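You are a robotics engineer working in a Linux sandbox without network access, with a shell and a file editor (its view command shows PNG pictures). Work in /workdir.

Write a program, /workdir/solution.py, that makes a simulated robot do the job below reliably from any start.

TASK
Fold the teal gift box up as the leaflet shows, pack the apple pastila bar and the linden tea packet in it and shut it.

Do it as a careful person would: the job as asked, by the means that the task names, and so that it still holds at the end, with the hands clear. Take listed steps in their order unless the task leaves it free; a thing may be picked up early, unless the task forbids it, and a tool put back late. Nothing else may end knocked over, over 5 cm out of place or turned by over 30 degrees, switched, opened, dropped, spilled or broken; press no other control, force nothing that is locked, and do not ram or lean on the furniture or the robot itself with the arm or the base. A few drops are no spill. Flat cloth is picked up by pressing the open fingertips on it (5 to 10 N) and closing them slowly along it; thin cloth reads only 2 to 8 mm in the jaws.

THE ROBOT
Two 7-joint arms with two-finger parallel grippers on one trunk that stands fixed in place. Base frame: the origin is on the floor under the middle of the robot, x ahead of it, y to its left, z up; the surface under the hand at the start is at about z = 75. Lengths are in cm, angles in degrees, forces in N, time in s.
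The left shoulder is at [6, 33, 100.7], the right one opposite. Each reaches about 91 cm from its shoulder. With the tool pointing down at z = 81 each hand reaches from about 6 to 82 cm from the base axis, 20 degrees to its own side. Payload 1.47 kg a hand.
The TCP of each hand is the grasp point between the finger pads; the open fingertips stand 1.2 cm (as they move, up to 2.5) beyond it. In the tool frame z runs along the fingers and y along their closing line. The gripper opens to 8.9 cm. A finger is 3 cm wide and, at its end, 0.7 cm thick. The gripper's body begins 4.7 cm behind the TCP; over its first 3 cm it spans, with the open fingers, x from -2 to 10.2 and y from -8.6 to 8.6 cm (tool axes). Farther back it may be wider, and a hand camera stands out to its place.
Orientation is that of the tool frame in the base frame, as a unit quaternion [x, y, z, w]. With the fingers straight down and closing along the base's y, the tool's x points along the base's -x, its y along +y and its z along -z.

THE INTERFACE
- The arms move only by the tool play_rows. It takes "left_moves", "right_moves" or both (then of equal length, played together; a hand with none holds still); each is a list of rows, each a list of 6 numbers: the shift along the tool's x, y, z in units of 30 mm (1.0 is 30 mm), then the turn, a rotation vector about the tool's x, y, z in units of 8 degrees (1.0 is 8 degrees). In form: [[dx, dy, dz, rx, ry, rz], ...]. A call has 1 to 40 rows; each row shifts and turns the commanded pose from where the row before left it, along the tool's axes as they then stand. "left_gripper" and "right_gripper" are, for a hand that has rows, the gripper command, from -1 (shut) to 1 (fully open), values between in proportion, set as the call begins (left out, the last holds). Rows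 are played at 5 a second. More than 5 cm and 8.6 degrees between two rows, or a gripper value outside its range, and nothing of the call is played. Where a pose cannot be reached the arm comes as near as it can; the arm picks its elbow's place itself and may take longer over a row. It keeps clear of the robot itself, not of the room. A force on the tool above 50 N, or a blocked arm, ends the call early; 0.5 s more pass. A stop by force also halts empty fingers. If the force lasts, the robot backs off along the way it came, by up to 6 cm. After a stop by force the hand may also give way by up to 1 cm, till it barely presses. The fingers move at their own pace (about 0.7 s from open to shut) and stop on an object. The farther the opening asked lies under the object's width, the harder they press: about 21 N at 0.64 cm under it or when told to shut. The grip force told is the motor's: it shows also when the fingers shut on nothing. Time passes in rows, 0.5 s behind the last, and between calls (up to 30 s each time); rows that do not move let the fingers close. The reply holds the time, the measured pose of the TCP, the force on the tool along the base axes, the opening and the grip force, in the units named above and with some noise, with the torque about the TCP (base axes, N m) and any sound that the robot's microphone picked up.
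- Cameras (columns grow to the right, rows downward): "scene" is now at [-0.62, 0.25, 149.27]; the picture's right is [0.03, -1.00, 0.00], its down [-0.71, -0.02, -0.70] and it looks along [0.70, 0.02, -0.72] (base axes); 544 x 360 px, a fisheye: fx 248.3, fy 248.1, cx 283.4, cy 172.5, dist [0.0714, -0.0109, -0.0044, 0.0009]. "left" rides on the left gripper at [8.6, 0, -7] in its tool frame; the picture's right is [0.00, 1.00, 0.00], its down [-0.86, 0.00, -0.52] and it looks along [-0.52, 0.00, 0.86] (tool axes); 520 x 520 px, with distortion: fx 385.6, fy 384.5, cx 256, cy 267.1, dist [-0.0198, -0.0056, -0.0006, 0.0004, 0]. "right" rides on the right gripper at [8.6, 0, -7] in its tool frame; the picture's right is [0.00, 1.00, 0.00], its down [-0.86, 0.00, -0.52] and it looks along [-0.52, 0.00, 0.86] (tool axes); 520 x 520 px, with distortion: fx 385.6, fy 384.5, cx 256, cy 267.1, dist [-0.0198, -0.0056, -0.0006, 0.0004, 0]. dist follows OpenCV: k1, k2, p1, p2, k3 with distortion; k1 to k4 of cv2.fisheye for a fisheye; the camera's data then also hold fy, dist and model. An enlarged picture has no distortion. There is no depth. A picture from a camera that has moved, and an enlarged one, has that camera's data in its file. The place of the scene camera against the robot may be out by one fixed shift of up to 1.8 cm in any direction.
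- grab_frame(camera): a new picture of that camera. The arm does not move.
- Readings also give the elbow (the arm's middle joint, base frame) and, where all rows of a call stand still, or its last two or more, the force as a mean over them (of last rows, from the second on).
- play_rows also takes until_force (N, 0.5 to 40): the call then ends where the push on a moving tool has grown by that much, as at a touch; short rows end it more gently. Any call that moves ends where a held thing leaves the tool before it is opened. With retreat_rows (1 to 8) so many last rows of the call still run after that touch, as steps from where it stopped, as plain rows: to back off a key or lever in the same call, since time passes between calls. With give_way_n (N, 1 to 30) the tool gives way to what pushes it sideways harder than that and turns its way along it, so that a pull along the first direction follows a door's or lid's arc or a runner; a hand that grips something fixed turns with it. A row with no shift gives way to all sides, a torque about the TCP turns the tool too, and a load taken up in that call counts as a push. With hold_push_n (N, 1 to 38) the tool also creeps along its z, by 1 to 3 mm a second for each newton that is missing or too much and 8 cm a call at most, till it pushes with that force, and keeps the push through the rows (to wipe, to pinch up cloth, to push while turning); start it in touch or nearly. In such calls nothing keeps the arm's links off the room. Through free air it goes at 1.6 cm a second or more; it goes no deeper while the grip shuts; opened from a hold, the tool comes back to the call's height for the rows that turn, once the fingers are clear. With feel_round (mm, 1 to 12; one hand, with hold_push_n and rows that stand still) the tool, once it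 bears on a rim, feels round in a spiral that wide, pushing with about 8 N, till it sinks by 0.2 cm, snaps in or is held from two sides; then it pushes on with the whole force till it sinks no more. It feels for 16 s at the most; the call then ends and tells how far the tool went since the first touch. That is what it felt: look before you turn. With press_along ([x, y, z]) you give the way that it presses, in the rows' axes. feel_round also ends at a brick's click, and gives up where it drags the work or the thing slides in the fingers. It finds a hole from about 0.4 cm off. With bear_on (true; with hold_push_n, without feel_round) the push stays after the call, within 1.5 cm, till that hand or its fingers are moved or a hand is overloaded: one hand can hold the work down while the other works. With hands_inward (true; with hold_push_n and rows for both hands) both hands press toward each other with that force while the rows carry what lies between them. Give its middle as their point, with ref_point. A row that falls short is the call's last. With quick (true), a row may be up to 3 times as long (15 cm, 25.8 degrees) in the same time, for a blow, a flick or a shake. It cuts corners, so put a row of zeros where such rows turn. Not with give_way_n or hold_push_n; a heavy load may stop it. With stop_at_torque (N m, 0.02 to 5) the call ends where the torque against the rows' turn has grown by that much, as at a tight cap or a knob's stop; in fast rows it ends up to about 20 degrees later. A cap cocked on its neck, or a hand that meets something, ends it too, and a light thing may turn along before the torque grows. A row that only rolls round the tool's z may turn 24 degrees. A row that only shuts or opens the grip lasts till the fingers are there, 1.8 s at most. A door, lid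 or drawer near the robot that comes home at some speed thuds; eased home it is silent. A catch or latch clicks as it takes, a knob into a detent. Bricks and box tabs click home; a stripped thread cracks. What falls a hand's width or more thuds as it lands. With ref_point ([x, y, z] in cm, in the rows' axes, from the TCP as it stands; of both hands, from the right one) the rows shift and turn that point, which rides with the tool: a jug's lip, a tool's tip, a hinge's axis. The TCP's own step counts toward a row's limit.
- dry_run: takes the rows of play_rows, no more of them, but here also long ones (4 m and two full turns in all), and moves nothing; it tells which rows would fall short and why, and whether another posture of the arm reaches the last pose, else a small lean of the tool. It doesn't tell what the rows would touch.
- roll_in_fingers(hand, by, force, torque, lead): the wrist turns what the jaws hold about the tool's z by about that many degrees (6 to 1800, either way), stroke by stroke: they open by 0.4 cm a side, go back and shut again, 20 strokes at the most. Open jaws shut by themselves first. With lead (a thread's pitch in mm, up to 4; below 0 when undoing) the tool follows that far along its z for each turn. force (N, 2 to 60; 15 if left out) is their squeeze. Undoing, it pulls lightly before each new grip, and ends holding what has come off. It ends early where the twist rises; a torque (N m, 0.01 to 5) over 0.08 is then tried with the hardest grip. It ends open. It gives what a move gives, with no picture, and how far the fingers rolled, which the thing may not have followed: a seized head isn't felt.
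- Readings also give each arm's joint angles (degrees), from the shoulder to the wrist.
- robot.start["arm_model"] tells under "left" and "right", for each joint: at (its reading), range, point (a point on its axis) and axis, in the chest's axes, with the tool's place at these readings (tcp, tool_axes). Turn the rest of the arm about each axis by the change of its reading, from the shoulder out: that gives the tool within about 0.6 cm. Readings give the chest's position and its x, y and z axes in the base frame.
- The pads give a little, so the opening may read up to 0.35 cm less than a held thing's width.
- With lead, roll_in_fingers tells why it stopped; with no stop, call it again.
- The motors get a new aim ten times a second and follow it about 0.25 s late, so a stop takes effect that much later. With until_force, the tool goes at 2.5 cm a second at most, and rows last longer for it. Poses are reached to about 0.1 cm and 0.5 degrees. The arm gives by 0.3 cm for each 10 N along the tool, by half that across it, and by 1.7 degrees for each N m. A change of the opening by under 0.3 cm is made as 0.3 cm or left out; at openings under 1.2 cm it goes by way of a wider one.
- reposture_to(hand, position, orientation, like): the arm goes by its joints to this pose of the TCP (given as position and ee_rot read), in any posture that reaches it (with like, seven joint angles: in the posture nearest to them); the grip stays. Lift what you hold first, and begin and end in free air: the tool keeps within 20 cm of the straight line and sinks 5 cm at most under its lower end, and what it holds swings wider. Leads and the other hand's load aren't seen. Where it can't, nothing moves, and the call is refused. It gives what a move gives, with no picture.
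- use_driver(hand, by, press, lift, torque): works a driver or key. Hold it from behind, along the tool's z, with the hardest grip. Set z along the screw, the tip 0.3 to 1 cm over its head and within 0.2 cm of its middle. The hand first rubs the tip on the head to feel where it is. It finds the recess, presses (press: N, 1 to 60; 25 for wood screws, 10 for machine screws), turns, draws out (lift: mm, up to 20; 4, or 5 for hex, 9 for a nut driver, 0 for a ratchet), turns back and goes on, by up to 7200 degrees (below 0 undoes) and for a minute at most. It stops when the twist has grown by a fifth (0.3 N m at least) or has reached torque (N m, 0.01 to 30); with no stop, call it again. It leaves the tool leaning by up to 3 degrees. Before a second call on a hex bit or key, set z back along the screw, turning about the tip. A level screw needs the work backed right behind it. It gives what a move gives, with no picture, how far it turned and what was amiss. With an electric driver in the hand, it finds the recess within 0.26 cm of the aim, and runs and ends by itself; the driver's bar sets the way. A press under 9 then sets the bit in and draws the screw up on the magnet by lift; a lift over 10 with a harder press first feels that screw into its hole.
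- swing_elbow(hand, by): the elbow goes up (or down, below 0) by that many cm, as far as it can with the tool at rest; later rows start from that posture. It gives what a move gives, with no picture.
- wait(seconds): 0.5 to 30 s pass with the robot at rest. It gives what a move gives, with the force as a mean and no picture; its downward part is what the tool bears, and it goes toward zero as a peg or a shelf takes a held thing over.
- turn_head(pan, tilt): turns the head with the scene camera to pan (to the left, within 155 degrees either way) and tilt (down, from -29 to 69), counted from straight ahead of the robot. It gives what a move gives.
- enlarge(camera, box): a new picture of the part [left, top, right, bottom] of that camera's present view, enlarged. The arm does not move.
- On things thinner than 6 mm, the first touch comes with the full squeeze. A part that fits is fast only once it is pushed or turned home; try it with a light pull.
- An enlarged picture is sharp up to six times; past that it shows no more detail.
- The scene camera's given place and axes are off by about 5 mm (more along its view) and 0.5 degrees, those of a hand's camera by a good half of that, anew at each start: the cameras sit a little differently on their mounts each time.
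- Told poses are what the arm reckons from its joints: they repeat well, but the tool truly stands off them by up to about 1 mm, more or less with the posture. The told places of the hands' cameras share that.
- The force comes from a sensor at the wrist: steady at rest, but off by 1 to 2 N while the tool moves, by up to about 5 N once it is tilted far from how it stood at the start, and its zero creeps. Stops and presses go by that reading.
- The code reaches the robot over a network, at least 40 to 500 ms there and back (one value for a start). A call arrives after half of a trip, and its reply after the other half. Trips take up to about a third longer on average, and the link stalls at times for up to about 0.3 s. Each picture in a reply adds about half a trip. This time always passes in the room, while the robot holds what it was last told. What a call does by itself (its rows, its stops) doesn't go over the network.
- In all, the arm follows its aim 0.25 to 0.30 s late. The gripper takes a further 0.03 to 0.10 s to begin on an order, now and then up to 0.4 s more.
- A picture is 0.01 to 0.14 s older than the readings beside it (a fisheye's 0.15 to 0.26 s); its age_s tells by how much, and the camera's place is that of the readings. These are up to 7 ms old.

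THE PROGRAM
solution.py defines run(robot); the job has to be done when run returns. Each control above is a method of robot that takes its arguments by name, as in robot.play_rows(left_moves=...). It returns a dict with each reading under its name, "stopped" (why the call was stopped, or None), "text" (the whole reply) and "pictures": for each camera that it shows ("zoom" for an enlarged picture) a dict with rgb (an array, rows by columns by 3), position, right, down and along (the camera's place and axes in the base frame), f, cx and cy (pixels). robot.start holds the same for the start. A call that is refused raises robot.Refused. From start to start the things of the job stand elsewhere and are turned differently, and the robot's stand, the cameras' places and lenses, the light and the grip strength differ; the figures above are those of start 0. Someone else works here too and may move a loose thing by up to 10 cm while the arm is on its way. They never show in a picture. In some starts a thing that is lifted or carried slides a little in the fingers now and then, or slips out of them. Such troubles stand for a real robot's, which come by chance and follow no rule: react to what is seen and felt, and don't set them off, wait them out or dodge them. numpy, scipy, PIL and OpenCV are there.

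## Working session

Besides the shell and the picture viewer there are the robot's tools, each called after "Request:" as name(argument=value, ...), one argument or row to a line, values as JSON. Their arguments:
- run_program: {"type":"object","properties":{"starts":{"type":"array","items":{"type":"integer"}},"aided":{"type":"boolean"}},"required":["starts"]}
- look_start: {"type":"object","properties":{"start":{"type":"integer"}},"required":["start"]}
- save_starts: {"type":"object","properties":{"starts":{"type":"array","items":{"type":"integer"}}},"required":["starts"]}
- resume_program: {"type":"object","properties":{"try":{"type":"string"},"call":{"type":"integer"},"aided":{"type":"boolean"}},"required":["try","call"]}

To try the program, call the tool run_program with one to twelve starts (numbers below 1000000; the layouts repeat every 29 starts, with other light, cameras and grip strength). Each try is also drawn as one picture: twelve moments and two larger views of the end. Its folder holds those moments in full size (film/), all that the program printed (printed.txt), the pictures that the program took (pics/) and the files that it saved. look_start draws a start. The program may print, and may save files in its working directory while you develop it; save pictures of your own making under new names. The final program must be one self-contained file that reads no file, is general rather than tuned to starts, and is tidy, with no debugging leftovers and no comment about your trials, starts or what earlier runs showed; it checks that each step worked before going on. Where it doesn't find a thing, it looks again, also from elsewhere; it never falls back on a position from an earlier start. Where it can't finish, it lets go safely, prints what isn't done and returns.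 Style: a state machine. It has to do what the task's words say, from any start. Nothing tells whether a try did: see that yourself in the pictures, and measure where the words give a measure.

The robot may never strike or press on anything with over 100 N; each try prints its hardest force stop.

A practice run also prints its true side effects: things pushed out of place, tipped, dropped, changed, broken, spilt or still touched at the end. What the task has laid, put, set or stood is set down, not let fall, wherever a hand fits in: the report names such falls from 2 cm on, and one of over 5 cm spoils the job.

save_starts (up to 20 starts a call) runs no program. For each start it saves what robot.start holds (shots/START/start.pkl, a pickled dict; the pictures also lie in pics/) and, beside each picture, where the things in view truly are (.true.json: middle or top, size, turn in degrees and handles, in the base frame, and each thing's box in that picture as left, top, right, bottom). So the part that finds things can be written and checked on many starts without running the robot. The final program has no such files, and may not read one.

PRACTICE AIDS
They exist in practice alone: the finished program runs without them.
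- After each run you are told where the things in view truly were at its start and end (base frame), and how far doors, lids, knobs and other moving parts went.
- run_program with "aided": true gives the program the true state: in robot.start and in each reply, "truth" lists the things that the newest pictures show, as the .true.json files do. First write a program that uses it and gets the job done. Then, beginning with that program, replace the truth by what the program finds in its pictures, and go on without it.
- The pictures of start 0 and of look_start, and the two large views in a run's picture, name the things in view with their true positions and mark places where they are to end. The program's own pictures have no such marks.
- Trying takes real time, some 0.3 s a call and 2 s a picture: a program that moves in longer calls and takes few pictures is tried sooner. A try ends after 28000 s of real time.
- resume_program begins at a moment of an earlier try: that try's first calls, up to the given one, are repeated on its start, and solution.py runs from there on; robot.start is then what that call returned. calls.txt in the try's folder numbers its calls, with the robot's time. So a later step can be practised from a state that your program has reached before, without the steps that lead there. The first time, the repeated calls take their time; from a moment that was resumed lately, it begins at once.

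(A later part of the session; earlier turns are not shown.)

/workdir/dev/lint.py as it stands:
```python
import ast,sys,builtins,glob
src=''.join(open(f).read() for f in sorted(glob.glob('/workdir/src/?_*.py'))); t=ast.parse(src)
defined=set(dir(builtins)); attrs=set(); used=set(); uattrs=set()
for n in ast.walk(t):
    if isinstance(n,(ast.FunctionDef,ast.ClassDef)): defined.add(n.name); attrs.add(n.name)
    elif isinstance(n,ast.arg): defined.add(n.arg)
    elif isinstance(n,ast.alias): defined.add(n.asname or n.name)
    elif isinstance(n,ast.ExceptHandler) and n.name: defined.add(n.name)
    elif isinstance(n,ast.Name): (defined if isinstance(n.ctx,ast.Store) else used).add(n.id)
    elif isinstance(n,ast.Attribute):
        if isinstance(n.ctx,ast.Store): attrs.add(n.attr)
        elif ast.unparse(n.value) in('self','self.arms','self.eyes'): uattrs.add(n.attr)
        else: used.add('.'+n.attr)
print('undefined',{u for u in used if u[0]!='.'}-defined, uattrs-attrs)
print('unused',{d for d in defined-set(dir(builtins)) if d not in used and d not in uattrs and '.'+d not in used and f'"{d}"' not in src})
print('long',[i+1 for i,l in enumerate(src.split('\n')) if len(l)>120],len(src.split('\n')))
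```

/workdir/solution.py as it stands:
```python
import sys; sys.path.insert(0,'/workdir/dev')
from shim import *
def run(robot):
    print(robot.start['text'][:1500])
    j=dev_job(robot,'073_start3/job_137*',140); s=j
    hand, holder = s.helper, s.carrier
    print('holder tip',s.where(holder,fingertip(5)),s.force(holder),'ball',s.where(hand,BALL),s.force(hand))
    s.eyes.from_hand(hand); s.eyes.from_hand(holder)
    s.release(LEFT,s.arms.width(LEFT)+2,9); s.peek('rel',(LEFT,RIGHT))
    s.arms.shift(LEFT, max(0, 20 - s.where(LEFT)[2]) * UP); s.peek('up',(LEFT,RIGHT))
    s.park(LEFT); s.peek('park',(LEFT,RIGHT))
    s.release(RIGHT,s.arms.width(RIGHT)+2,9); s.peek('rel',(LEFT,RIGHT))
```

```bash
cd /workdir; cat src/e_eyes.py src/f_poses.py src/g_bench.py
```

```text
# ---------------------------------------------------------------- looking

TABLE_HEIGHT = 75.0
WORK_AREA = np.array([58.0, 0.0, TABLE_HEIGHT])
HEAD_TILT = 52
FRONT_FACE = 1.9  # by so much the table's blue front seems to lengthen its top


def parked(hand, state):
    """Where a hand waits, out of the way and out of the head's view of the work."""
    return np.array([34, 48 * SIDE[hand], state["z"] + 27]), leaning((0, 0), EX)


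class Eyes:
    """Takes pictures and keeps the model of the box."""

    def __init__(self, arms):
        self.arms, self.scene = arms, None
        self.box = dict.fromkeys([*PANELS, *sum(LENS_ERRORS.values(), []), "yaw"], 0.0)
        self.box.update(zip("xyz", WORK_AREA))
        self.doubts = {("scene", 2): 2}  # what may be off besides the box's place, and by about how much

    def face(self, pan=0):
        self.arms.call("turn_head", pan=pan, tilt=HEAD_TILT)
        self.arms.wait(0.5)
        self.glance()

    def glance(self):
        self.scene = View(self.arms.call("grab_frame", camera="scene")["pictures"]["scene"])

    def zoom(self, point, half):
        """A close view from the head of what lies within half cm of a point."""
        rows, columns = self.scene.rgb.shape[:2]
        radius = min(half * self.scene.scale(point, self.box), rows / 2 - 1)
        centre = np.clip(self.scene.project(point, self.box), radius, [columns - radius, rows - radius])
        box = [int(v) for v in np.r_[centre - radius, centre + radius]]
        return View(self.arms.call("enlarge", camera="scene", box=box)["pictures"]["zoom"])

    def zoom_on(self, state, half=25):
        rims = np.concatenate(outlines(state))
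        return self.zoom((rims.min(0) + rims.max(0)) / 2, half)

    def from_hand(self, hand):
        picture = self.arms.call("grab_frame", camera=hand)["pictures"][hand]
        return View(picture, hand, self.arms.pose(hand)[1])

    def view_from_above(self, hand, target, camera=EX, lean=25, distance=46):
        """Takes a hand to where its camera looks at a point, and takes a picture."""
        axes = leaning(-lean * camera, camera)
        self.arms.travel({hand: posed(target - distance * axes @ HAND_SIGHT, axes, HAND_CAMERA)}, FULL_WIDTH, still=3)
        return self.from_hand(hand)

    def estimate(self, guess, folds, slack=8):
        """Looks at the box. Gives the state near a guess that fits best, how well it does, and the view.

        Each named fold comes with the angle that it should have, or with a range of those that it may have.
        """
        ranges = {name: angles for name, angles in folds.items() if isinstance(angles, range)}
        guess = {**guess, **{name: angle for name, angle in folds.items() if name not in ranges}}
        view, place = self.zoom_on(guess), {"x": 0.7, "y": 0.7, "yaw": 2}

        def settle(state):
            for _ in range(min(len(ranges), 2)):
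                state = fit([view], state, place)
                for name, angles in ranges.items():
                    state = max(({**state, name: angle} for angle in angles), key=partial(merit, view))
            return fit([view], state, {**place, **self.doubts, **dict.fromkeys(folds, slack)})

        state = settle(guess)
        if agreement(view, state) < 0.7:
            state = max(state, settle(match_box(view, state, range(-40, 41, 4), 12)), key=partial(merit, view))
        return state, agreement(view, state), view

    def find_box(self, folds):
        """Looks for the box all over the table, and turns the head if it is not found."""
        for pan in (0, 25, -25):
            self.face(pan)
            guess = match_box(self.scene, self.box, range(0, 360, 4), 40)
            spread = {"x": 3, "y": 3, "yaw": 5, **self.doubts}
            guess = fit([self.zoom_on(guess, 30)], guess, spread, (2.5, 1.5, 1.0, 0.6, 0.4))
            state, share, _ = self.estimate(guess, folds)
            if share > 0.55:
                self.box = state
                if pan:
                    self.face()
                return
        raise Failed("the box is not to be seen")

    def calibrate(self, hand):
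        """Sets the head's camera right by the flat blank, seen from three sides by a hand's."""
        target = compose(box_frame(self.box), (4 * EY, np.eye(3)))[0]
        side = SIDE[hand] * EY
        views = [self.view_from_above(hand, target, camera, lean)
                 for camera, lean in ((side, 5), (EX, 25), (-side, 35))]
        self.arms.travel({hand: parked(hand, self.box)})
        head_view = self.zoom(target, 30)
        loose, reaches = {"x": 3, "y": 3, "yaw": 3}, (3, 2, 1, 0.5)
        by_head, state = fit([head_view], self.box, loose, reaches), fit(views, self.box, loose, reaches)
        if apart(by_head, self.box) > 0.8:
            raise Failed("the flat box moved while it was looked at")
        for key, error in zip("xy", LENS_ERRORS["scene"]):
            state[error] += state[key] - by_head[key]
        spread = {**loose, "z": 0.5, **dict(zip(LENS_ERRORS["scene"], [1.5] * 3 + [0.5] * 3)),
                  **dict.fromkeys(LENS_ERRORS[hand], 0.3)}
        state = fit([*views, head_view], state, spread, (1, 0.6, 0.4, 0.3, 0.3, 0.3))
        if min(agreement(view, state) for view in (*views, head_view)) < 0.6:
            raise Failed("the views of the flat box do not agree")
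        self.box, self.doubts = state, {}

    def on_table(self, point):
        return vec([*point[:2], self.box["z"]])

    def map_table(self):
        """A plan of the table, and where on it nothing but the box stands."""
        self.glance()
        plan = Plan(self.scene, self.box, self.on_table(WORK_AREA), 70, 1.0)
        top = np.uint8(plan.image(np.maximum(self.scene.table, self.scene.teal > TEAL_LEVEL)) > 0.5)
        return plan, cv2.morphologyEx(top, cv2.MORPH_CLOSE, np.ones((3, 3)))

    def find_table_edge(self):
        plan, top = self.map_table()
        column, row = plan.cells(box_frame(self.box)[0])
        return self.box["x"] - np.median(top[row - 20:row + 21, column::-1].argmin(1)) + FRONT_FACE

    def find_packet(self, packet, view, centre, half):
        """Notes where a view shows a packet near a point, and at that point's level. Tells whether it does."""
        found = match_packet(view, self.box, packet, centre, half)
        if found is not None:
            packet.place, packet.yaw = vec([*found[:2], centre[2]]), found[2]
        return found is not None

    def seek_packet(self, packet):
        """Looks for a packet where it last was, then all over the table, then through the hands' cameras."""
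        last = [] if packet.place is None else [self.on_table(packet.place)]
        spots = [self.on_table(WORK_AREA + y * EY) for y in (35, -35, 0, 60, -60)]
        for spot in last + spots:
            if self.find_packet(packet, self.zoom(spot, 25), spot, 35):
                return
        for spot in last + spots[:3]:
            hand = LEFT if spot[1] > 0 else RIGHT
            found = self.find_packet(packet, self.view_from_above(hand, spot), spot, 35)
            self.arms.travel({hand: parked(hand, self.box)})
            if found:
                return
        raise Failed(f"the {packet.name} is not to be seen")


# ---------------------------------------------------------------- hand poses in the box frame

FRONT_HINGE = np.array([0, -WALL_Y, HALF_CARD])
BACK_HINGE = np.array([0, WALL_Y, HALF_CARD])
LID_HINGE = np.array([0, WALL_Y, 6.46])
SCOOP_WIDTH, PINCH_WIDTH, SADDLE_WIDTH = 6.2, 5.2, 4.3


def sweep(pose_for, *stops):
    """The poses for arguments that run through some stops in small steps."""
    stops = np.array(stops, float).reshape(len(stops), -1)
    return [pose_for(*arguments) for start, end in zip(stops, stops[1:])
            for arguments in np.linspace(start, end, int(np.abs(end - start).max() / 7) + 2)[1:]]


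def by_pad(point, toward, lean, camera, width):
    """Open jaws that lean toward a direction, with the tip of the finger on that side at a point."""
    axes = leaning(lean * toward, camera)
    return posed(point, axes, pad_tip(axes, toward, width))


def by_front_edge(x, lean, camera, angle=0, drop=0.0, gap=0.0, width=3.5):
    """The outer pad at a gap from the front wall's edge, its lowest point by drop under that edge.

    The hand leans along the wall, away from its camera.
    """
    axes = spin(np.cross(camera, UP), lean) @ leaning((0, -5), camera)
    point = FRONT_HINGE + x * EX + FRONT_HEIGHT * ray(-EY, angle) - gap * EY
    return posed(point + (1.5 * cos_sin(lean)[1] - drop) * UP, axes, pad_tip(axes, -EY, width))


def on_front_wall(x, angle, lean, camera, height=3.9):
    """Jaws over the front wall as it stands at an angle, the hand leaning along the wall."""
    axes = spin(EX, 90 - angle) @ leaning((lean, 0), camera)
    return posed(FRONT_HINGE + x * EX + height * ray(-EY, angle), axes)


def behind_back_wall(radius, angle, lean, camera):
    """Shut fingers against the outside of the back wall as it stands at an angle."""
    point = BACK_HINGE + radius * ray(EY, angle) + 1.3 * ray(EY, angle - 90)
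    return posed(point, leaning((0, lean), camera), BALL)


def by_ear(side, end, outward, inward, lean, height=1.4):
    """Shut fingers near an ear, counted from its hinge: along the wall, and into the box."""
    return posed((side * (8.5 + outward), end * (5.5 - inward), height), leaning((side * lean, 0), -EY))


def wing_grip(side, lid, fold):
    """Jaws on a wing of the lid. The lid's angle counts from level and wide open."""
    along, inward = ray(EY, lid), ray(EY, lid + 90)
    across = np.array(cos_sin(fold)) @ [side * EX, inward]
    c, s = cos_sin(55)
    point = LID_HINGE + side * LID_X * EX + 6 * along + 2.3 * across
    return posed(point, pointing(-c * across - s * along, s * across - c * along))


def wing_pinch(side, radius, lid, x, gap, width):
    """Jaws round the lid's side at a radius from its hinge, the inner pad at a gap from the lid."""
    along, inward = ray(EY, lid), ray(EY, lid + 90)
    c, s = cos_sin(28)
    axes = pointing(-c * side * EX - s * along, s * side * EX - c * along)
    return posed(LID_HINGE + side * x * EX + radius * along + gap * inward, axes, pad_tip(axes, inward, width))


def behind_tuck(lid, fold, radius):
    """The right hand's shut fingers against the outside of the tuck flap."""
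    point = LID_HINGE + LID_LENGTH * ray(EY, lid) + radius * ray(EY, lid + fold) + 1.3 * ray(EY, lid + fold - 90)
    return posed(point + EX, leaning((0, 10), -EX), BALL)


def astride_tuck(lid, fold, tilt=0):
    """The right hand's open jaws astride the tuck flap's crease, which keeps the flap folded."""
    skew = 15
    radius = (SADDLE_WIDTH - 0.36) * cos_sin(fold / 2 + skew)[1] / cos_sin(fold)[1]
    axes = spin(EX, -skew - tilt) @ pointing(ray(EY, lid + fold) - ray(EY, lid), -EX)
    point = LID_HINGE + (LID_LENGTH - radius) * ray(EY, lid) - HALF_CARD * ray(EY, lid + 90)
    return posed(point, axes, pad_tip(axes, EY, SADDLE_WIDTH))


def backstop(gap):
    """The left hand's shut fingers behind the back wall, so that the box cannot slide."""
    return posed((0, WALL_Y + 1.15 + gap, 3), pointing((-0.5, -0.55, -0.72), EX), BALL)


def glide(state, *stops):
    """The states that the box passes on its way through stops of x, y and yaw."""
    states = [state]
    for x, y, yaw in stops:
        start = states[-1]
        change = np.array([x - start["x"], y - start["y"], wrap(yaw - start["yaw"])])
        count = int(np.abs(change / [2, 2, 5]).max()) + 1
        states += [{**start, **{k: start[k] + d * i / count for k, d in zip(("x", "y", "yaw"), change)}}
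                   for i in range(1, count + 1)]
    return states[1:]


# ---------------------------------------------------------------- moves that the steps share

OVER_WALLS = 10.0  # the height at which fingertips carry a packet over the box


class Workbench:
    """Moves round the box. Poses are in the box frame unless said otherwise."""

    def __init__(self, robot):
        self.arms = Arms(robot)
        self.eyes = Eyes(self.arms)
        self.troubles = (Failed, robot.Refused)
        self.held = {}  # the packet in a hand

    @property
    def box(self):
        return self.eyes.box

    def in_base(self, pose):
        return compose(box_frame(self.box), pose)

    def in_box(self, points):
        origin, axes = box_frame(self.box)
        return (points - origin) @ axes

    def aim(self, hand):
        return relative(box_frame(self.box), self.arms.aim[hand])

    def where(self, hand, local=fingertip()):
        position, axes = self.arms.pose(hand)
        return self.in_box(position + axes @ local)

    def force(self, hand):
        return self.arms.force(hand) @ box_frame(self.box)[1]

    def look(self, folds=None, slack=8):
        """Brings the model in step with the box, which has to be about where it was left."""
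        expected = self.box
        state, share, view = self.eyes.estimate(expected, folds or {}, slack)
        if share < 0.4:
            raise Failed("the box does not look as it should")
        self.eyes.box = state
        if apart(state, expected) > 3:
            raise Failed("the box is not where it was left")
        return view

    def move(self, hand, *way, **options):
        return self.arms.play({hand: [self.in_base(pose) for pose in way]}, **options)

    def move_both(self, way, **options):
        """Moves both hands, each along the way that a function gives for its side."""
        self.arms.play({hand: [self.in_base(pose) for pose in way(s)] for hand, s in SIDE.items()}, **options)

    def travel(self, hand, pose, width=None, **options):
        self.arms.travel({hand: self.in_base(pose)}, width, **options)

    def roll(self, hand, point, axis, angle, **options):
        """Turns a hand, with what it holds, about an axis."""
        steps = np.linspace(0, angle, int(abs(angle) / 6) + 2)[1:]
        self.move(hand, *[turned(self.aim(hand), point, axis, a) for a in steps], **options)

    def withdraw(self, hand, by):
        self.arms.shift(hand, -by * self.arms.aim[hand][1][:, 2])

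    def release(self, hand, width=3.5, by=7):
        self.arms.grip([hand], width)
        self.withdraw(hand, by)

    def park(self, *hands):
        self.arms.travel({hand: parked(hand, self.box) for hand in hands})

    def reachable(self, hand, leans, pose_for):
        """The first of some leans with which a hand gets to a pose."""
        for lean in leans:
            if self.arms.reaches(hand, self.in_base(pose_for(lean))):
                return lean
        raise Failed(f"the box is out of the {hand} hand's reach")

    def check_grip(self, hand, least, most, thing):
        if not least <= self.arms.width(hand) <= most:
            raise Failed(f"the {hand} hand does not hold the {thing}")

    def reach(self, hand, thing, *way):
        """Moves a hand close by a thing that it is not meant to touch."""
        if self.move(hand, *way, step=2, until_force=10):
            raise Failed(f"a finger ran into the {thing}")

    def take_card(self, hand, pose, width, thing):
        """Comes to a standing piece of card along the fingers, looks once more, and grips it."""
        self.travel(hand, shifted(backed(pose, 5), 2 * UP), width)
        self.look()
        self.reach(hand, "box", backed(pose, 5), pose)
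        self.arms.grip([hand], 0)
        self.check_grip(hand, 0.12, 0.8, thing)

    def take_front_wall(self, hand, x, lean, camera, angle=None, height=3.9):
        """Grips the front wall as a handle, and turns it to an angle if one is given."""
        self.take_card(hand, on_front_wall(x, self.box["front"], lean, camera, height), 4, "front wall")
        if angle is not None:
            self.move(hand, on_front_wall(x, angle, lean, camera, height), still=1)
            self.box["front"] = angle
        self.look({"front": self.box["front"]}, 3)

    def carry_box(self, hand, *stops):
        """Slides the box over the table by the wall that a hand holds."""
        grip, states = self.aim(hand), glide(self.box, *stops)
        try:
            self.arms.play({hand: [compose(box_frame(state), grip) for state in states]}, still=2, carrying=True)
        finally:
            position, axes = compose(self.arms.pose(hand), relative(grip, (np.zeros(3), np.eye(3))))
            self.box.update(x=position[0], y=position[1], yaw=np.degrees(np.arctan2(axes[1, 0], axes[0, 0])))
        self.check_grip(hand, 0.12, 0.8, "front wall")

    def feel(self, hand, direction, force, stride, thing):
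        """Steps along a direction till the hand pushes that way with about a force."""
        for _ in range(8):
            felt = -self.force(hand) @ direction
            if felt > 0.8 * force:
                return
            step = stride if felt < 0.4 * force else 0.05 * (force - felt)
            self.move(hand, shifted(self.aim(hand), step * direction), step=0.2, still=2)
        raise Failed(f"{thing} was not felt")

    def hold_down(self, hand, pose, force):
        """Presses on the floor of the box from a pose just over it, and stays pressing."""
        self.move(hand, pose, step=2)
        self.arms.press(hand, force, bear_on=True)
        if self.force(hand)[2] < force / 3:
            raise Failed("the floor of the box is not held down")

    # -------- packets

    @staticmethod
    def grasp_pose(packet):
        """The pose, in the base frame, for taking a packet by its long sides."""
        along = spin(UP, wrap(packet.yaw, 180))[:, 0]
        return posed(packet.place + 0.55 * UP, leaning((0, 0), along), fingertip(packet.size[1]))

    def pick(self, packet):
        """Takes a packet up, and tells with which hand."""
        hand, width = LEFT if packet.place[1] > 0 else RIGHT, packet.size[1]
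        for _ in range(4):
            expected = packet.place
            self.arms.travel({hand: shifted(self.grasp_pose(packet), 9 * UP)}, FULL_WIDTH, still=2)
            if not self.eyes.find_packet(packet, self.eyes.from_hand(hand), expected, 20):
                view = self.eyes.view_from_above(hand, expected, distance=36)
                if not self.eyes.find_packet(packet, view, expected, 25):
                    raise Failed(f"the {packet.name} is not where it was")
            elif np.linalg.norm(packet.place - expected) < 1.5:
                break
        grasp = self.grasp_pose(packet)
        self.arms.travel({hand: shifted(grasp, 8 * UP)}, width + 2.5)
        if self.arms.play({hand: [grasp]}, step=1, until_force=6):
            raise Failed(f"a finger met something beside the {packet.name}")
        self.arms.grip([hand], width - 0.35)
        self.held[hand] = packet
        self.arms.play({hand: [shifted(grasp, 1.5 * UP)]}, step=1, still=1, carrying=True)
        self.check_packet(hand)
        return hand

    def holds_packet(self, hand):
        return hand in self.held and -0.25 < self.arms.width(hand) - self.held[hand].size[1] < 0.4

    def check_packet(self, hand):
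        if not self.holds_packet(hand):
            raise Failed(f"the {hand} hand does not hold the {self.held[hand].name}")

    def lower(self, hand, level):
        """Lowers a packet till it touches, and tells whether it has come down to a level over the table."""
        tip = fingertip(self.arms.width(hand))
        goal = shifted(self.arms.aim[hand], (level + 0.05 - self.where(hand, tip)[2]) * UP)
        self.arms.play({hand: [goal]}, step=0.25, until_force=4)
        return self.where(hand, tip)[2] < level + 2.5

    def leave_packet(self, hand):
        self.release(hand, self.held.pop(hand).size[1] + 1, 13)

    def let_go(self):
        """Puts back what a hand holds, frees both hands and takes them out of the way."""
        for hand in SIDE:
            self.arms.aim[hand] = self.arms.pose(hand)
        for hand in sorted(SIDE, key=lambda hand: -self.where(hand)[2]):
            try:
                if self.holds_packet(hand):
                    self.arms.shift(hand, (OVER_WALLS - self.where(hand)[2]) * UP)
                    self.arms.travel({hand: shifted(self.grasp_pose(self.held[hand]), 9 * UP)})
                    self.lower(hand, 0)
                    self.leave_packet(hand)
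                self.held.pop(hand, None)
                if np.linalg.norm(self.arms.aim[hand][0] - parked(hand, self.box)[0]) > 3:
                    self.release(hand, self.arms.width(hand) + 2, 9)
                    self.arms.shift(hand, max(0, 20 - self.where(hand)[2]) * UP)
                    self.park(hand)
            except self.troubles as trouble:
                print(f"The {hand} hand is not clear: {trouble}.")
```

```bash
cd /workdir; sed -n 1,300p src/h_job.py
```

```text
# ---------------------------------------------------------------- the job

State = namedtuple("State", "doing tries resume unsure")
ANY_ANGLE = range(0, 101, 5)
FRONT_LOOSE = {"front": ANY_ANGLE}
BACK_LOOSE = {"front": range(60, 101, 5), "back": ANY_ANGLE, "lid": range(-45, 6, 5)}
LID_LOOSE = {"lid": range(-45, 96, 5), **dict.fromkeys([("wing", 1), ("wing", -1), "tuck"], ANY_ANGLE)}

# For each state: what it does, how often it is tried, the state to go on from after trouble in it,
# and the folds that such trouble leaves at unknown angles.
STATES = {
    "survey": State("finding the box", 4, "survey", {}),
    "make_room": State("making room round the box", 8, "make_room", {}),
    "raise_front": State("raising the front wall", 5, "raise_front", FRONT_LOOSE),
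    "crease_front": State("creasing the front wall", 4, "raise_front", FRONT_LOOSE),
    "raise_back": State("raising the back wall", 4, "raise_back", BACK_LOOSE),
    "crease_back": State("creasing the back wall", 4, "raise_back", BACK_LOOSE),
    "fold_ears": State("folding the ears in", 5, "fold_ears", {"front": range(60, 101, 5)}),
    "lock_sides": State("rolling the side walls over into their slots", 5, "lock_sides",
                        {(panel, s): ANY_ANGLE for panel in ("outer", "top", "inner") for s in HAND}),
    "pack": State("packing the tea and the bar", 10, "pack", {}),
    "bend_wings": State("bending the lid's wings", 4, "bend_wings", LID_LOOSE),
    "crease_wings": State("creasing the lid's wings", 3, "bend_wings", LID_LOOSE),
    "shut_lid": State("shutting the lid", 3, "bend_wings", LID_LOOSE),
    "press_lid": State("pressing the lid home", 4, "press_lid", LID_LOOSE),
}


class Job(Workbench):
    """The state machine. Each state does one step, checks it, and gives the state that follows."""

    def __init__(self, robot):
        super().__init__(robot)
        self.tea = Packet("linden tea packet", "yellow", (8.5, 5.2, 1.8))
        self.bar = Packet("apple pastila bar", "red", (11.0, 4.0, 1.8))
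        self.table_edge = None
        self.side = 1  # the lid first swings to the robot's left (1) or right (-1)
        self.pinch_radius = None
        self.walls_up, self.eared, self.locked, self.packed = False, [], [], []
        self.broken_off, self.failures = None, Counter()

    def run(self, state="survey"):
        while state:
            try:
                state = self.enter(state)
            except self.troubles as trouble:
                state = self.break_off(state, trouble)

    def enter(self, state):
        return getattr(self, state)()

    def break_off(self, state, trouble):
        """Lets go after trouble, and gives up a step that has been tried too often."""
        if state != "recover":
            self.broken_off = state
        step = STATES[self.broken_off]
        print(f"Trouble in {step.doing}: {trouble}.")
        self.let_go()
        self.failures[step.doing] += 1
        if self.failures[step.doing] < step.tries:
            return "survey" if self.broken_off == "survey" else "recover"
        undone = [other.doing for other in STATES.values()]
        print("Not done: " + ", ".join(undone[undone.index(step.doing):]) + ".")
        return None

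    def recover(self):
        """Looks at the box afresh, and sees that no packet has come into the way."""
        step = STATES[self.broken_off]
        self.box["floor"] = 0
        state, share, _ = self.eyes.estimate(self.box, step.unsure)
        if share > 0.55:
            self.eyes.box = state
        else:
            self.eyes.find_box(step.unsure)
        if len(self.locked) < 2:
            self.clear_packets()
        return step.resume

    @property
    def carrier(self):
        """The hand that takes the box by its front wall."""
        return HAND[-self.side]

    @property
    def helper(self):
        return HAND[self.side]

    def way_aside(self):
        """Back from the leaflet, then round till the lid points to the helper's side."""
        x = max(44, self.table_edge + 9.5)
        return (x, self.box["y"], self.box["yaw"]), (x, -8 * self.side, 90 - 90 * self.side)

    def last_stop(self):
        """Between the arms, with the lid toward the robot."""
        return max(48, self.table_edge + 8), 0, 90

    def stands_at(self, stop):
        return apart(self.box, dict(zip(("x", "y", "yaw"), stop))) < 4

    # -------- getting ready

    def survey(self):
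        self.arms.travel({hand: parked(hand, self.box) for hand in SIDE}, FULL_WIDTH)
        self.eyes.find_box({})
        self.eyes.calibrate(LEFT if self.box["y"] > 0 else RIGHT)
        self.table_edge = self.eyes.find_table_edge()
        return "make_room"

    def make_room(self):
        self.clear_packets()
        return "raise_front"

    def clear_packets(self):
        """Moves each packet that the box or a hand would sweep over to a free place."""
        if not self.walls_up:
            self.side = 1 if cos_sin(self.box["yaw"])[0] > 0 else -1
        for packet in (self.tea, self.bar):
            self.eyes.seek_packet(packet)
            plan, top = self.eyes.map_table()
            room = self.clearance(plan, packet)
            if room[tuple(plan.cells(packet.place)[::-1])] < 1:
                self.move_packet(packet, self.free_place(plan, top, room > 3, packet))

    def clearance(self, plan, packet):
        """For each cell of a plan, the gap between a packet there and all that has yet to be swept over."""
        unswept = np.ones(plan.points.shape[:2], np.uint8)
        first = [self.box, *([] if self.walls_up else glide(self.box, *self.way_aside()))]
        second = glide(first[-1], self.last_stop())
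        for state in first:
            for outline in outlines(state):
                cv2.fillConvexPoly(unswept, plan.cells(outline), 0)
        for state in second:
            cv2.circle(unswept, plan.cells(box_frame(state)[0]).tolist(), 23, 0, -1)
        for state, lane in ((first[-1], 41 * EY), (second[-1], 35 * EX), (second[-1], -35 * EX)):
            origin, axes = box_frame(state)
            cv2.line(unswept, plan.cells(origin).tolist(), plan.cells(origin + axes @ lane).tolist(), 0, 7)
        return cv2.distanceTransform(unswept, cv2.DIST_L2, 5) - packet.radius

    def free_place(self, plan, top, aside, packet):
        """The nearest place for a packet that is aside, on bare table and within easy reach."""
        cv2.circle(top, plan.cells(packet.place).tolist(), int(packet.radius) + 3, 1, -1)
        bare = cv2.distanceTransform(top, cv2.DIST_L2, 5) > packet.radius + 2
        shoulder = self.arms.chains[LEFT if packet.place[1] > 0 else RIGHT].points[0]
        free = aside & bare & (np.abs(np.linalg.norm((plan.points - shoulder)[..., :2], axis=2) - 50) < 15)
        if not free.any():
            raise Failed(f"there is no free place for the {packet.name}")
        return min(plan.points[free], key=lambda point: np.linalg.norm(point - packet.place))

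    def move_packet(self, packet, goal):
        hand = self.pick(packet)
        self.arms.play({hand: [shifted(self.arms.aim[hand], goal - packet.place)]}, step=2.5, still=1, carrying=True)
        self.check_packet(hand)
        self.lower(hand, 0)
        self.leave_packet(hand)
        packet.place = goal
        self.park(hand)

    # -------- the front and back walls

    def raise_front(self):
        """One hand holds the floor down; the other lifts the front wall by its edge and grips it."""
        side, hand = self.side, self.carrier
        x, camera = -2.5 * side, side * EX
        self.look()
        if cos_sin(self.box["yaw"])[1] > -0.3:
            spot, facing, leans = (x, 0.5, 1.3), camera, [(0, 45), (-30 * side, 45)]
        else:
            spot, facing, leans = (-6 * side, 1.5, 1.3), EY, [(-30 * side, 14), (-40 * side, 0), (-50 * side, 0)]
        lean = self.reachable(self.helper, leans, lambda lean: posed(spot, leaning(lean, facing)))
        hold = posed(spot, leaning(lean, facing))
        self.travel(self.helper, shifted(hold, 6 * UP), 0)
        self.look()
        self.hold_down(self.helper, hold, 35)
        self.look()

        lean = self.reachable(hand, (0, 15, 30, 40), lambda lean: by_front_edge(x, lean, camera))
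        by_edge = partial(by_front_edge, x, lean, camera)
        for _ in range(3):
            if self.box["front"] < 16:
                self.lift_edge(hand, by_edge)
                self.look({"front": range(0, 46, 3)})
        angle = self.box["front"]
        if angle < 16:
            raise Failed("the front wall's edge does not come up")

        self.travel(hand, by_edge(angle, -2, gap=1), 3.5)
        self.move(hand, by_edge(angle, 1.3, gap=0.8), step=1.5)
        self.move(hand, *[by_edge(a, np.interp(a, (20, 60), (1.3, 0.9))) for a in np.linspace(angle, 88, 10)], step=0.5)
        grip = on_front_wall(x, 90, -side * lean, camera)
        self.move(hand, shifted(grip, 1.4 * EY), step=0.5, still=1)
        self.move(hand, grip, width=0, step=0.3, still=4)
        self.check_grip(hand, 0.12, 0.8, "front wall")
        self.withdraw(self.helper, 10)
        self.park(self.helper)
        self.arms.shift(hand, 0.04 * self.force(hand)[2] * UP)
        self.look({"front": 90})
        return "crease_front"

    def lift_edge(self, hand, by_edge):
        """Presses a pad against the front wall's edge, drags that up by friction, and lets it go."""
        push, width = 20, 6
        self.travel(hand, by_edge(drop=-4, gap=0.8, width=width), width)
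        self.move(hand, by_edge(drop=-0.2, gap=0.8, width=width), step=2, still=2)
        self.feel(hand, -UP, 4, 0.2, "the table")
        stages = np.linspace(self.box["front"], 46, 4)
        for start, end in zip(stages, stages[1:]):
            self.feel(hand, EY, push, 0.4, "the edge of the front wall")
            arc = [FRONT_HEIGHT * (ray(-EY, a) - ray(-EY, start)) for a in np.linspace(start, end, 11)[1:]]
            self.move(hand, *[shifted(self.aim(hand), step) for step in arc], still=2)
            if -self.force(hand)[1] < 3:
                break
            push *= 0.8
        self.move(hand, shifted(self.aim(hand), -1.5 * EY), by_edge(drop=-4.6, gap=1, width=width), step=1, still=1)

    def crease_front(self):
        """Draws the blank aside and folds its front wall far over, so that it springs back to nearly upright."""
        hand = self.carrier
        self.carry_box(hand, *self.way_aside())
        self.look({"front": 90})
        self.roll(hand, FRONT_HINGE, EX, -64)
        self.arms.wait(10)
        self.roll(hand, FRONT_HINGE, EX, 72)
        self.release(hand, 4, 6)
        self.look({"front": 80, ("front ear", 1): -8, ("front ear", -1): -8})
        if self.box["front"] < 68:
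            raise Failed("the front wall does not stay up")
        return "raise_back"

    def raise_back(self):
        """Tips the blank to get a finger under its far end, and swings that up."""
        hand, holder, camera = self.helper, self.carrier, self.side * EX
        rest, lying = self.box["front"], self.box["back"] < 30

        def scoop(y, z):
            return by_pad((0, y, z), EY, 52, camera, 6)

        def swing(radius, angle):
            return scoop(*(BACK_HINGE + radius * ray(EY, angle))[1:])

        self.take_front_wall(holder, 0, 0, camera, 90)
        if not self.stands_at(self.way_aside()[-1]):
            self.carry_box(holder, *self.way_aside())
            self.look()
        self.travel(hand, scoop(34, 5), 6)
        angle = self.tip_blank(holder, rest - 38) if self.box["back"] < 10 else 90
        if lying:
            self.move(hand, scoop(32, 1), scoop(25, 1), step=1.5)
        self.roll(holder, FRONT_HINGE, EX, angle - rest, still=2)
        self.box.update(floor=0, front=rest)
        self.release(holder, 4, 5)
        hold = posed((0, -1.8, 1.4), leaning((0, -20), -EY), fingertip(5))
        self.travel(holder, backed(shifted(hold, EY), 9), 5)
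        self.reach(holder, "front wall", shifted(hold, EY))
        self.hold_down(holder, hold, 22)
        if lying:
            self.move(hand, *sweep(swing, (19.3, 0), (19.3, 96), (19.3, 45)), swing(28, 40), step=2)
            self.box["back"] = 40
        self.eyes.doubts = {"back": 2, "lid": 2}
        self.look({"back": range(0, 91, 4), "front": rest, "lid": self.box["lid"]})
        if self.box["back"] < 25:
            raise Failed("the back wall did not come up")
        return "crease_back"

    def tip_blank(self, hand, angle):
        """Turns the front wall outward till its crease has lifted the blank's far end; tells the wall's angle."""
        turned_to = 90
        for _ in range(5):
            self.roll(hand, FRONT_HINGE, EX, turned_to - angle, still=2)
            self.box["floor"] = 6
            self.look({"floor": range(15), "front": angle + 8}, 4)
            if 3.5 < self.box["floor"] < 7.5:
                return angle
            turned_to, angle = angle, angle + self.box["floor"] - 5.5
        raise Failed("the blank does not tip")

    def crease_back(self):
        """Pushes the back wall far over with shut fingers, while the other hand holds the floor."""
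        hand, holder, rest = self.helper, self.carrier, self.box["back"] + self.box["lid"] * 0.7
        push = partial(behind_back_wall, camera=self.side * EX)
        self.arms.grip([hand], 0)
        self.move(hand, push(28, rest - 6, 65), push(20, rest - 6, 65), step=2)
        self.move(hand, *sweep(push, (20, rest - 6, 65), (20, 82, 60), (4.8, 84, 50), (4.8, 160, 45)), step=1.5)
        self.arms.wait(10)
        self.move(hand, *sweep(push, (4.8, 160, 45), (4.8, 70, 48)), step=1.5)
        self.move(hand, push(15, 15, 55), push(22, 22, 45))
        self.park(hand)
        self.withdraw(holder, 12)
        self.box.update(back=78, lid=-25)
        self.look({"back": range(40, 91, 4), "lid": range(-45, 1, 5), "front": self.box["front"],
                   ("back ear", 1): -8, ("back ear", -1): -8})
        if self.box["back"] < 65:
            raise Failed("the back wall does not stay up")
        self.walls_up = True
        return "fold_ears"

    def centre_box(self):
        """Brings the box to its last stop, unless it stands there."""
        if self.stands_at(self.last_stop()):
```

```bash
cd /workdir; sed -n 301,600p src/h_job.py; python dev/lint.py
```

```text
            return
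        hand, front = self.carrier, self.box["front"]
        self.take_front_wall(hand, 0, 0, self.side * EX, height=5.4 if self.packed else 3.9)
        self.carry_box(hand, self.last_stop())
        self.release(hand, 4, 8)
        self.park(hand)
        self.look({"front": front, "back": self.box["back"], "lid": self.box["lid"]}, 5)

    # -------- the ears and the side walls

    def hold_by_front(self, side, angle=None):
        """The hand of one side holds the box by that end of its front wall."""
        self.take_front_wall(HAND[side], 4.5 * side, 18 * side, side * EX, angle)

    def fold_ears(self):
        """One hand holds the box; the other pushes the two ears of its own side in."""
        side = -self.side if self.eared else self.side
        hand, holder = HAND[side], HAND[-side]
        ears = {-1: ("front ear", side), 1: ("back ear", side)}
        self.centre_box()
        rest = self.box["front"]
        self.hold_by_front(-side, 88)
        self.arms.shift(holder, -0.6 * UP)
        for end in ears:
            push = [by_ear(side, end, *spot) for spot in
                    ((3.2, -1, 48), (2.2, 1, 48), (0.4, 3, 44), (-1.8, 3.6, 30), (-3, 3.1, 27))]
            self.travel(hand, by_ear(side, end, 9, -3, 48, 8), 0)
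            self.move(hand, by_ear(side, end, 8, -3, 48), by_ear(side, end, 3.5, -3, 48), step=2)
            self.move(hand, *push, step=1)
            self.arms.wait(3)
            self.move(hand, by_ear(side, end, -1.8, 3.6, 27), by_ear(side, end, 0.5, 3.2, 40),
                      by_ear(side, end, 4, 3, 48), by_ear(side, end, 7, 3, 48, 6), step=1.5)
        self.arms.shift(hand, 5 * UP)
        self.release(holder, 3, 8)
        view = self.look({"front": rest, "back": self.box["back"], **dict.fromkeys(ears.values(), 89)})
        if any(agreement(view, {**self.box, ears[-1]: angle}, [ears[-1]]) > 0.6 for angle in range(-15, 46, 10)):
            raise Failed("an ear still sticks out")
        self.eared.append(side)
        return "fold_ears" if len(self.eared) < 2 else "lock_sides"

    def lock_sides(self):
        """One hand holds the box; the other folds the double wall of its own side and locks it."""
        side = self.side if self.locked else -self.side
        self.centre_box()
        self.travel(HAND[side], posed((20 * side, 0, 12), leaning((20 * side, 0), -EY)))
        if self.locked:
            self.hold_by_front(-side)
        else:
            self.take_card(HAND[-side], posed((-8.5 * side, 0.3, 2.9), leaning((0, 0), -EY)), 3, "ears")
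            self.look({"front": self.box["front"]})
        self.bend_side(side)
        self.roll_side_in(side)
        self.click_side(side)
        self.locked.append(side)
        self.arms.clicks, self.eyes.doubts = 0, {}
        self.box.update({("outer", side): 89, ("top", side): 93, ("inner", side): 87})
        if len(self.locked) == 2:
            self.park(LEFT, RIGHT)
        self.box.update(front=89, back=89)
        self.look({"lid": self.box["lid"]}, 2)
        return "lock_sides" if len(self.locked) < 2 else "pack"

    def bend_side(self, side):
        """Tips the box to get a finger under a side wall, swings that up and bends its top over."""
        hand, holder, out = HAND[side], HAND[-side], side * EX

        def scoop(point):
            return by_pad(point, out, 52, -EY, SCOOP_WIDTH)

        self.roll(holder, -SIDE_X * out, -side * EY, 8, still=2)
        self.travel(hand, scoop(25 * out + 4 * UP), SCOOP_WIDTH)
        self.move(hand, scoop(25 * out + UP), scoop(19.3 * out + UP), step=1.5)
        self.roll(holder, -SIDE_X * out, -side * EY, -8)
        self.move(hand, *[scoop(SIDE_X * out + HALF_CARD * UP + 10.5 * ray(out, a)) for a in np.linspace(5, 90, 14)],
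                  step=1.5)
        self.move(hand, *[scoop(8.5 * out + 6.95 * UP + 4.2 * ray(out, a)) for a in np.linspace(90, 165, 11)], step=1)
        self.move(hand, *[scoop(x * out + z * UP) for x, z in ((7, 10), (12, 10.5), (21, 10))], step=2)

    def roll_side_in(self, side):
        """Rolls a side wall over its ears with the jaws astride it, squeezes it and drags its tabs down."""
        hand, out = HAND[side], side * EX

        def astride(x, z, lean, width=3.5):
            axes = leaning(lean * out, -EY)
            return posed(x * out + z * UP, axes, pad_tip(axes, out, width))

        self.move(hand, astride(21, 5, 52), width=3.5, still=2)
        self.move(hand, astride(17, 4.6, 52), astride(12, 5.3, 52), step=1.5)
        self.move(hand, astride(10, 5.6, 52), astride(9.2, 5.6, 45), astride(9.1, 5.5, 28), astride(9.1, 5.3, 12),
                  step=0.4, turn=3, still=2)
        if not self.locked:
            self.square_walls(HAND[-side])
        self.move(hand, astride(9.1, 5, 0), astride(9.1, 2.8, 0), astride(9.05, 1, 0), step=0.4, turn=3, still=2)
        self.release(HAND[-side], 3, 8)
        for width in (2.4, 1.5, 0):
            self.move(hand, astride(9.05, 1, 0, max(width, 1)), width=width, step=0.3, still=4)
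        self.check_grip(hand, 0.7, 1.3, "folded side wall")
        self.arms.press(hand, 30)
        self.arms.shift(hand, 0.03 * (self.force(hand)[2] - 10) * UP)
        self.release(hand, 3, 7)

    def square_walls(self, hand):
        """Drags the clamped ears down, which draws the front and back walls upright."""
        for _ in range(8):
            self.arms.shift(hand, -min(0.9, self.where(hand)[2] - 0.7) * UP)
            if self.where(hand)[2] < 1 or self.force(hand)[2] > 38:
                break
        self.arms.shift(hand, 0.05 * (self.force(hand)[2] - 8) * UP)

    def click_side(self, side):
        """Presses on top of a side wall, till both its tabs have clicked into their slots."""
        hand = HAND[side]
        for y in (0, 2.8, -2.8):
            pose = posed((8.3 * side, y, 7), leaning((0, 0), -EY))
            self.move(hand, shifted(pose, UP), width=0, still=3)
            self.move(hand, pose)
            self.arms.press(hand, 36, 12)
            self.withdraw(hand, 4)
            if self.arms.clicks >= 2:
                return
        raise Failed("the side wall's tabs did not click in")

    # -------- packing

    def pack(self):
        """Lays the tea across the floor, or the bar along the box on top of it."""
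        packet = self.bar if self.packed else self.tea
        level = 2 * HALF_CARD + sum(other.size[2] for other in self.packed)
        self.look()
        self.centre_box()
        self.eyes.seek_packet(packet)
        if not self.lies_in_box(packet):
            if np.all(np.abs(self.in_box(packet.place)[:2]) < (SIDE_X, WALL_Y)):
                packet.place = packet.place + level * UP
            self.lay_in_box(self.pick(packet), packet, level)
        self.packed.append(packet)
        return "pack" if len(self.packed) < 2 else "bend_wings"

    def lies_in_box(self, packet):
        """Whether a packet lies in the box and leaves room for the lid's flaps."""
        x, y, _ = self.in_box(packet.corners(*packet.place, packet.yaw)).T
        return np.abs(x).max() < 7.5 and -4.9 < y.min() and y.max() < 5.9

    def lay_in_box(self, hand, packet, level):
        side = SIDE[hand]
        axes = leaning((0, 0), -EY if packet is self.tea else side * EX)
        middle = np.array([0, 0.2, 0])

        def holding(point):
            return posed(point, axes, fingertip(packet.size[1]))

        if abs(self.where(hand)[0]) > 16:
            self.travel(hand, holding((20 * side, 0, 2.5)), carrying=True)
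            self.look()
        self.move(hand, shifted(self.aim(hand), (OVER_WALLS - self.where(hand)[2]) * UP), carrying=True)
        self.travel(hand, holding(middle + OVER_WALLS * UP), still=2, carrying=True)
        self.check_packet(hand)
        self.move(hand, holding(middle + OVER_WALLS * UP - self.slide_in_fingers(hand) * axes[:, 0]), carrying=True)
        if not self.lower(hand, level):
            raise Failed(f"the {packet.name} did not go down into the box")
        still_held = self.holds_packet(hand)
        self.leave_packet(hand)
        packet.place = self.in_base((middle + level * UP, axes))[0]
        seen = self.eyes.find_packet(packet, self.eyes.from_hand(hand), packet.place, 14)
        self.park(hand)
        self.look()
        if not (self.lies_in_box(packet) if seen else still_held):
            raise Failed(f"the {packet.name} does not lie well in the box")

    def slide_in_fingers(self, hand):
        """How far the middle of a packet lies from the fingers that hold it, toward the hand's camera."""
        packet, (position, axes) = self.held[hand], self.arms.pose(hand)
        centre = position + axes @ fingertip(packet.size[1]) - 0.55 * UP
        found = match_packet(self.eyes.from_hand(hand), self.box, packet, centre, 10)
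        return 0 if found is None else (found[:2] - centre[:2]) @ axes[:2, 0]

    # -------- the lid

    @property
    def lid(self):
        """The lid's angle, counted from level and wide open."""
        return self.box["back"] + self.box["lid"]

    def bend_wings(self):
        """Both hands grip the wings and fold them half way."""
        self.look({"lid": self.box["lid"]})
        if self.lid < 100:
            self.centre_box()
        lid, folds = self.lid, {s: self.box["wing", s] for s in HAND}
        if min(folds.values()) > 30:
            return "crease_wings"
        self.arms.travel({hand: self.in_base(backed(wing_grip(s, lid, folds[s]), 7)) for hand, s in SIDE.items()}, 5)
        self.look()
        self.move_both(lambda s: [wing_grip(s, lid, folds[s])], step=2)
        self.arms.grip(SIDE, 0)
        for hand in SIDE:
            self.check_grip(hand, 0.12, 0.6, "lid's wing")
        self.move_both(lambda s: sweep(partial(wing_grip, s), (lid, folds[s]), (76, 85)), still=2)
        self.move_both(lambda s: sweep(partial(wing_grip, s), (76, 85), (68, 48)), still=1)
        self.arms.grip(SIDE, 3)
        self.move_both(lambda s: [backed(wing_grip(s, 68, 48), 7)])
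        self.box.update({("wing", s): 43 for s in HAND})
        self.look({"lid": self.box["lid"] + 4})
        return "crease_wings"

    def pinch(self, side, lid, x, gap=3.1, width=PINCH_WIDTH):
        return wing_pinch(side, self.pinch_radius, lid, x, gap, width)

    def unpinch(self, hand, lid):
        self.move(hand, self.pinch(SIDE[hand], lid, 5.2), width=PINCH_WIDTH, step=0.7, still=2)
        self.move(hand, self.pinch(SIDE[hand], lid, 20), step=1.5)

    def crease_wings(self):
        """Both hands pinch the wings flat on the lid; the left one then holds the lid up."""
        lid = self.lid
        self.pinch_radius = np.interp(lid, (110, 140), (5.2, 8.2))
        self.arms.travel({hand: self.in_base(self.pinch(s, lid, 16)) for hand, s in SIDE.items()}, PINCH_WIDTH)
        self.move_both(lambda s: [self.pinch(s, lid, 4.8)], step=0.7, still=1)
        self.move_both(lambda s: [self.pinch(s, lid, 4.8, 0.45, 0.6)], width=0, step=0.7, still=3)
        for hand in SIDE:
            self.check_grip(hand, 0.55, 1.2, "folded wing")
        self.arms.wait(10)
        self.unpinch(RIGHT, lid)
        self.move(LEFT, *[self.pinch(1, a, 4.8, 0.45, 0.6) for a in np.linspace(lid, 115, 9)], still=2)
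        self.box.update({("wing", 1): 172, ("wing", -1): 103})
        self.look({"lid": 112 - self.box["back"]}, 2)
        return "shut_lid"

    def shut_lid(self):
        """Creases the tuck flap, and keeps it folded while the lid comes down."""
        lid = self.lid
        above = shifted(behind_tuck(lid, -35, 4), 5 * UP)
        self.move(RIGHT, self.pinch(-1, lid, 20, width=0), width=0)
        self.travel(RIGHT, shifted(above, -14 * EX))
        self.move(RIGHT, above, behind_tuck(lid, -35, 4))
        self.move(RIGHT, *[behind_tuck(lid, a, 3.8) for a in np.linspace(-20, 120, 17)], step=1, still=2)
        self.move(RIGHT, *[behind_tuck(lid, a, 4.2) for a in np.linspace(120, 30, 9)], step=1.5)
        self.move(RIGHT, backed(astride_tuck(lid, 122), 5), step=1.5)
        self.arms.grip([RIGHT], SADDLE_WIDTH)
        self.move(RIGHT, astride_tuck(lid, 100), step=0.6, still=2)

        self.unpinch(LEFT, lid)
        self.travel(LEFT, shifted(backstop(3), 16 * EX + 3 * UP), 0)
        self.move(LEFT, backstop(3))
        self.move(LEFT, backstop(0), step=1)
        self.move(RIGHT, astride_tuck(lid, 122), step=0.6, still=2)
        self.move(RIGHT, *[astride_tuck(a, 122) for a in np.linspace(lid, 157, 13)], step=0.6, turn=4, still=1)
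        self.move(RIGHT, *[astride_tuck(157 + 6 * t, 122, 35 * t) for t in np.linspace(0, 1, 6)], step=0.6, turn=6)
        self.move(RIGHT, *[astride_tuck(163 + 17 * t, 122, 35 + 30 * t) for t in np.linspace(0, 1, 6)],
                  step=0.5, turn=6, still=3)
        self.arms.shift(RIGHT, 4 * UP)
        self.move(LEFT, backstop(3), shifted(backstop(3), 16 * EX + 6 * UP))
        self.park(LEFT, RIGHT)
        self.box.update({("wing", 1): 95, ("wing", -1): 95, "tuck": 80, "lid": 85})
        self.look({"lid": range(40, 96, 5)})
        if self.lid < 160:
            raise Failed("the lid's flaps did not go into the box")
        return "press_lid"

    def press_lid(self):
        if self.lid < 160:
            return "bend_wings"
        self.travel(RIGHT, posed((0, -3.5, 12), leaning((-10, 0), -EX)), 0)
        self.move(RIGHT, shifted(self.aim(RIGHT), -3 * UP), step=1, still=1)
        self.arms.press(RIGHT, 15, 15)
        self.withdraw(RIGHT, 8)
        self.park(RIGHT)
        self.box.update(tuck=90, lid=90)
        self.look({"lid": range(40, 96, 5)})
        if self.lid < 172:
            raise Failed("the lid does not stay shut")
        print("The box is folded, packed and shut.")
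        return None


def run(robot):
    Job(robot).run()
undefined set() set()
unused {'_'}
long [] 1634
```

```bash
cd /workdir; cat src/?_*.py > solution.py; python -c "import ast;ast.parse(open('solution.py').read())"; nproc; free -g; df -h /workdir | tail -1; du -sh runs
```

```text
2
               total        used        free      shared  buff/cache   available
Mem:               3           0           3           0           0           3
Swap:              0           0           0
/dev/vda        252G  3.1G   79G   4% /
1.7G	runs
```

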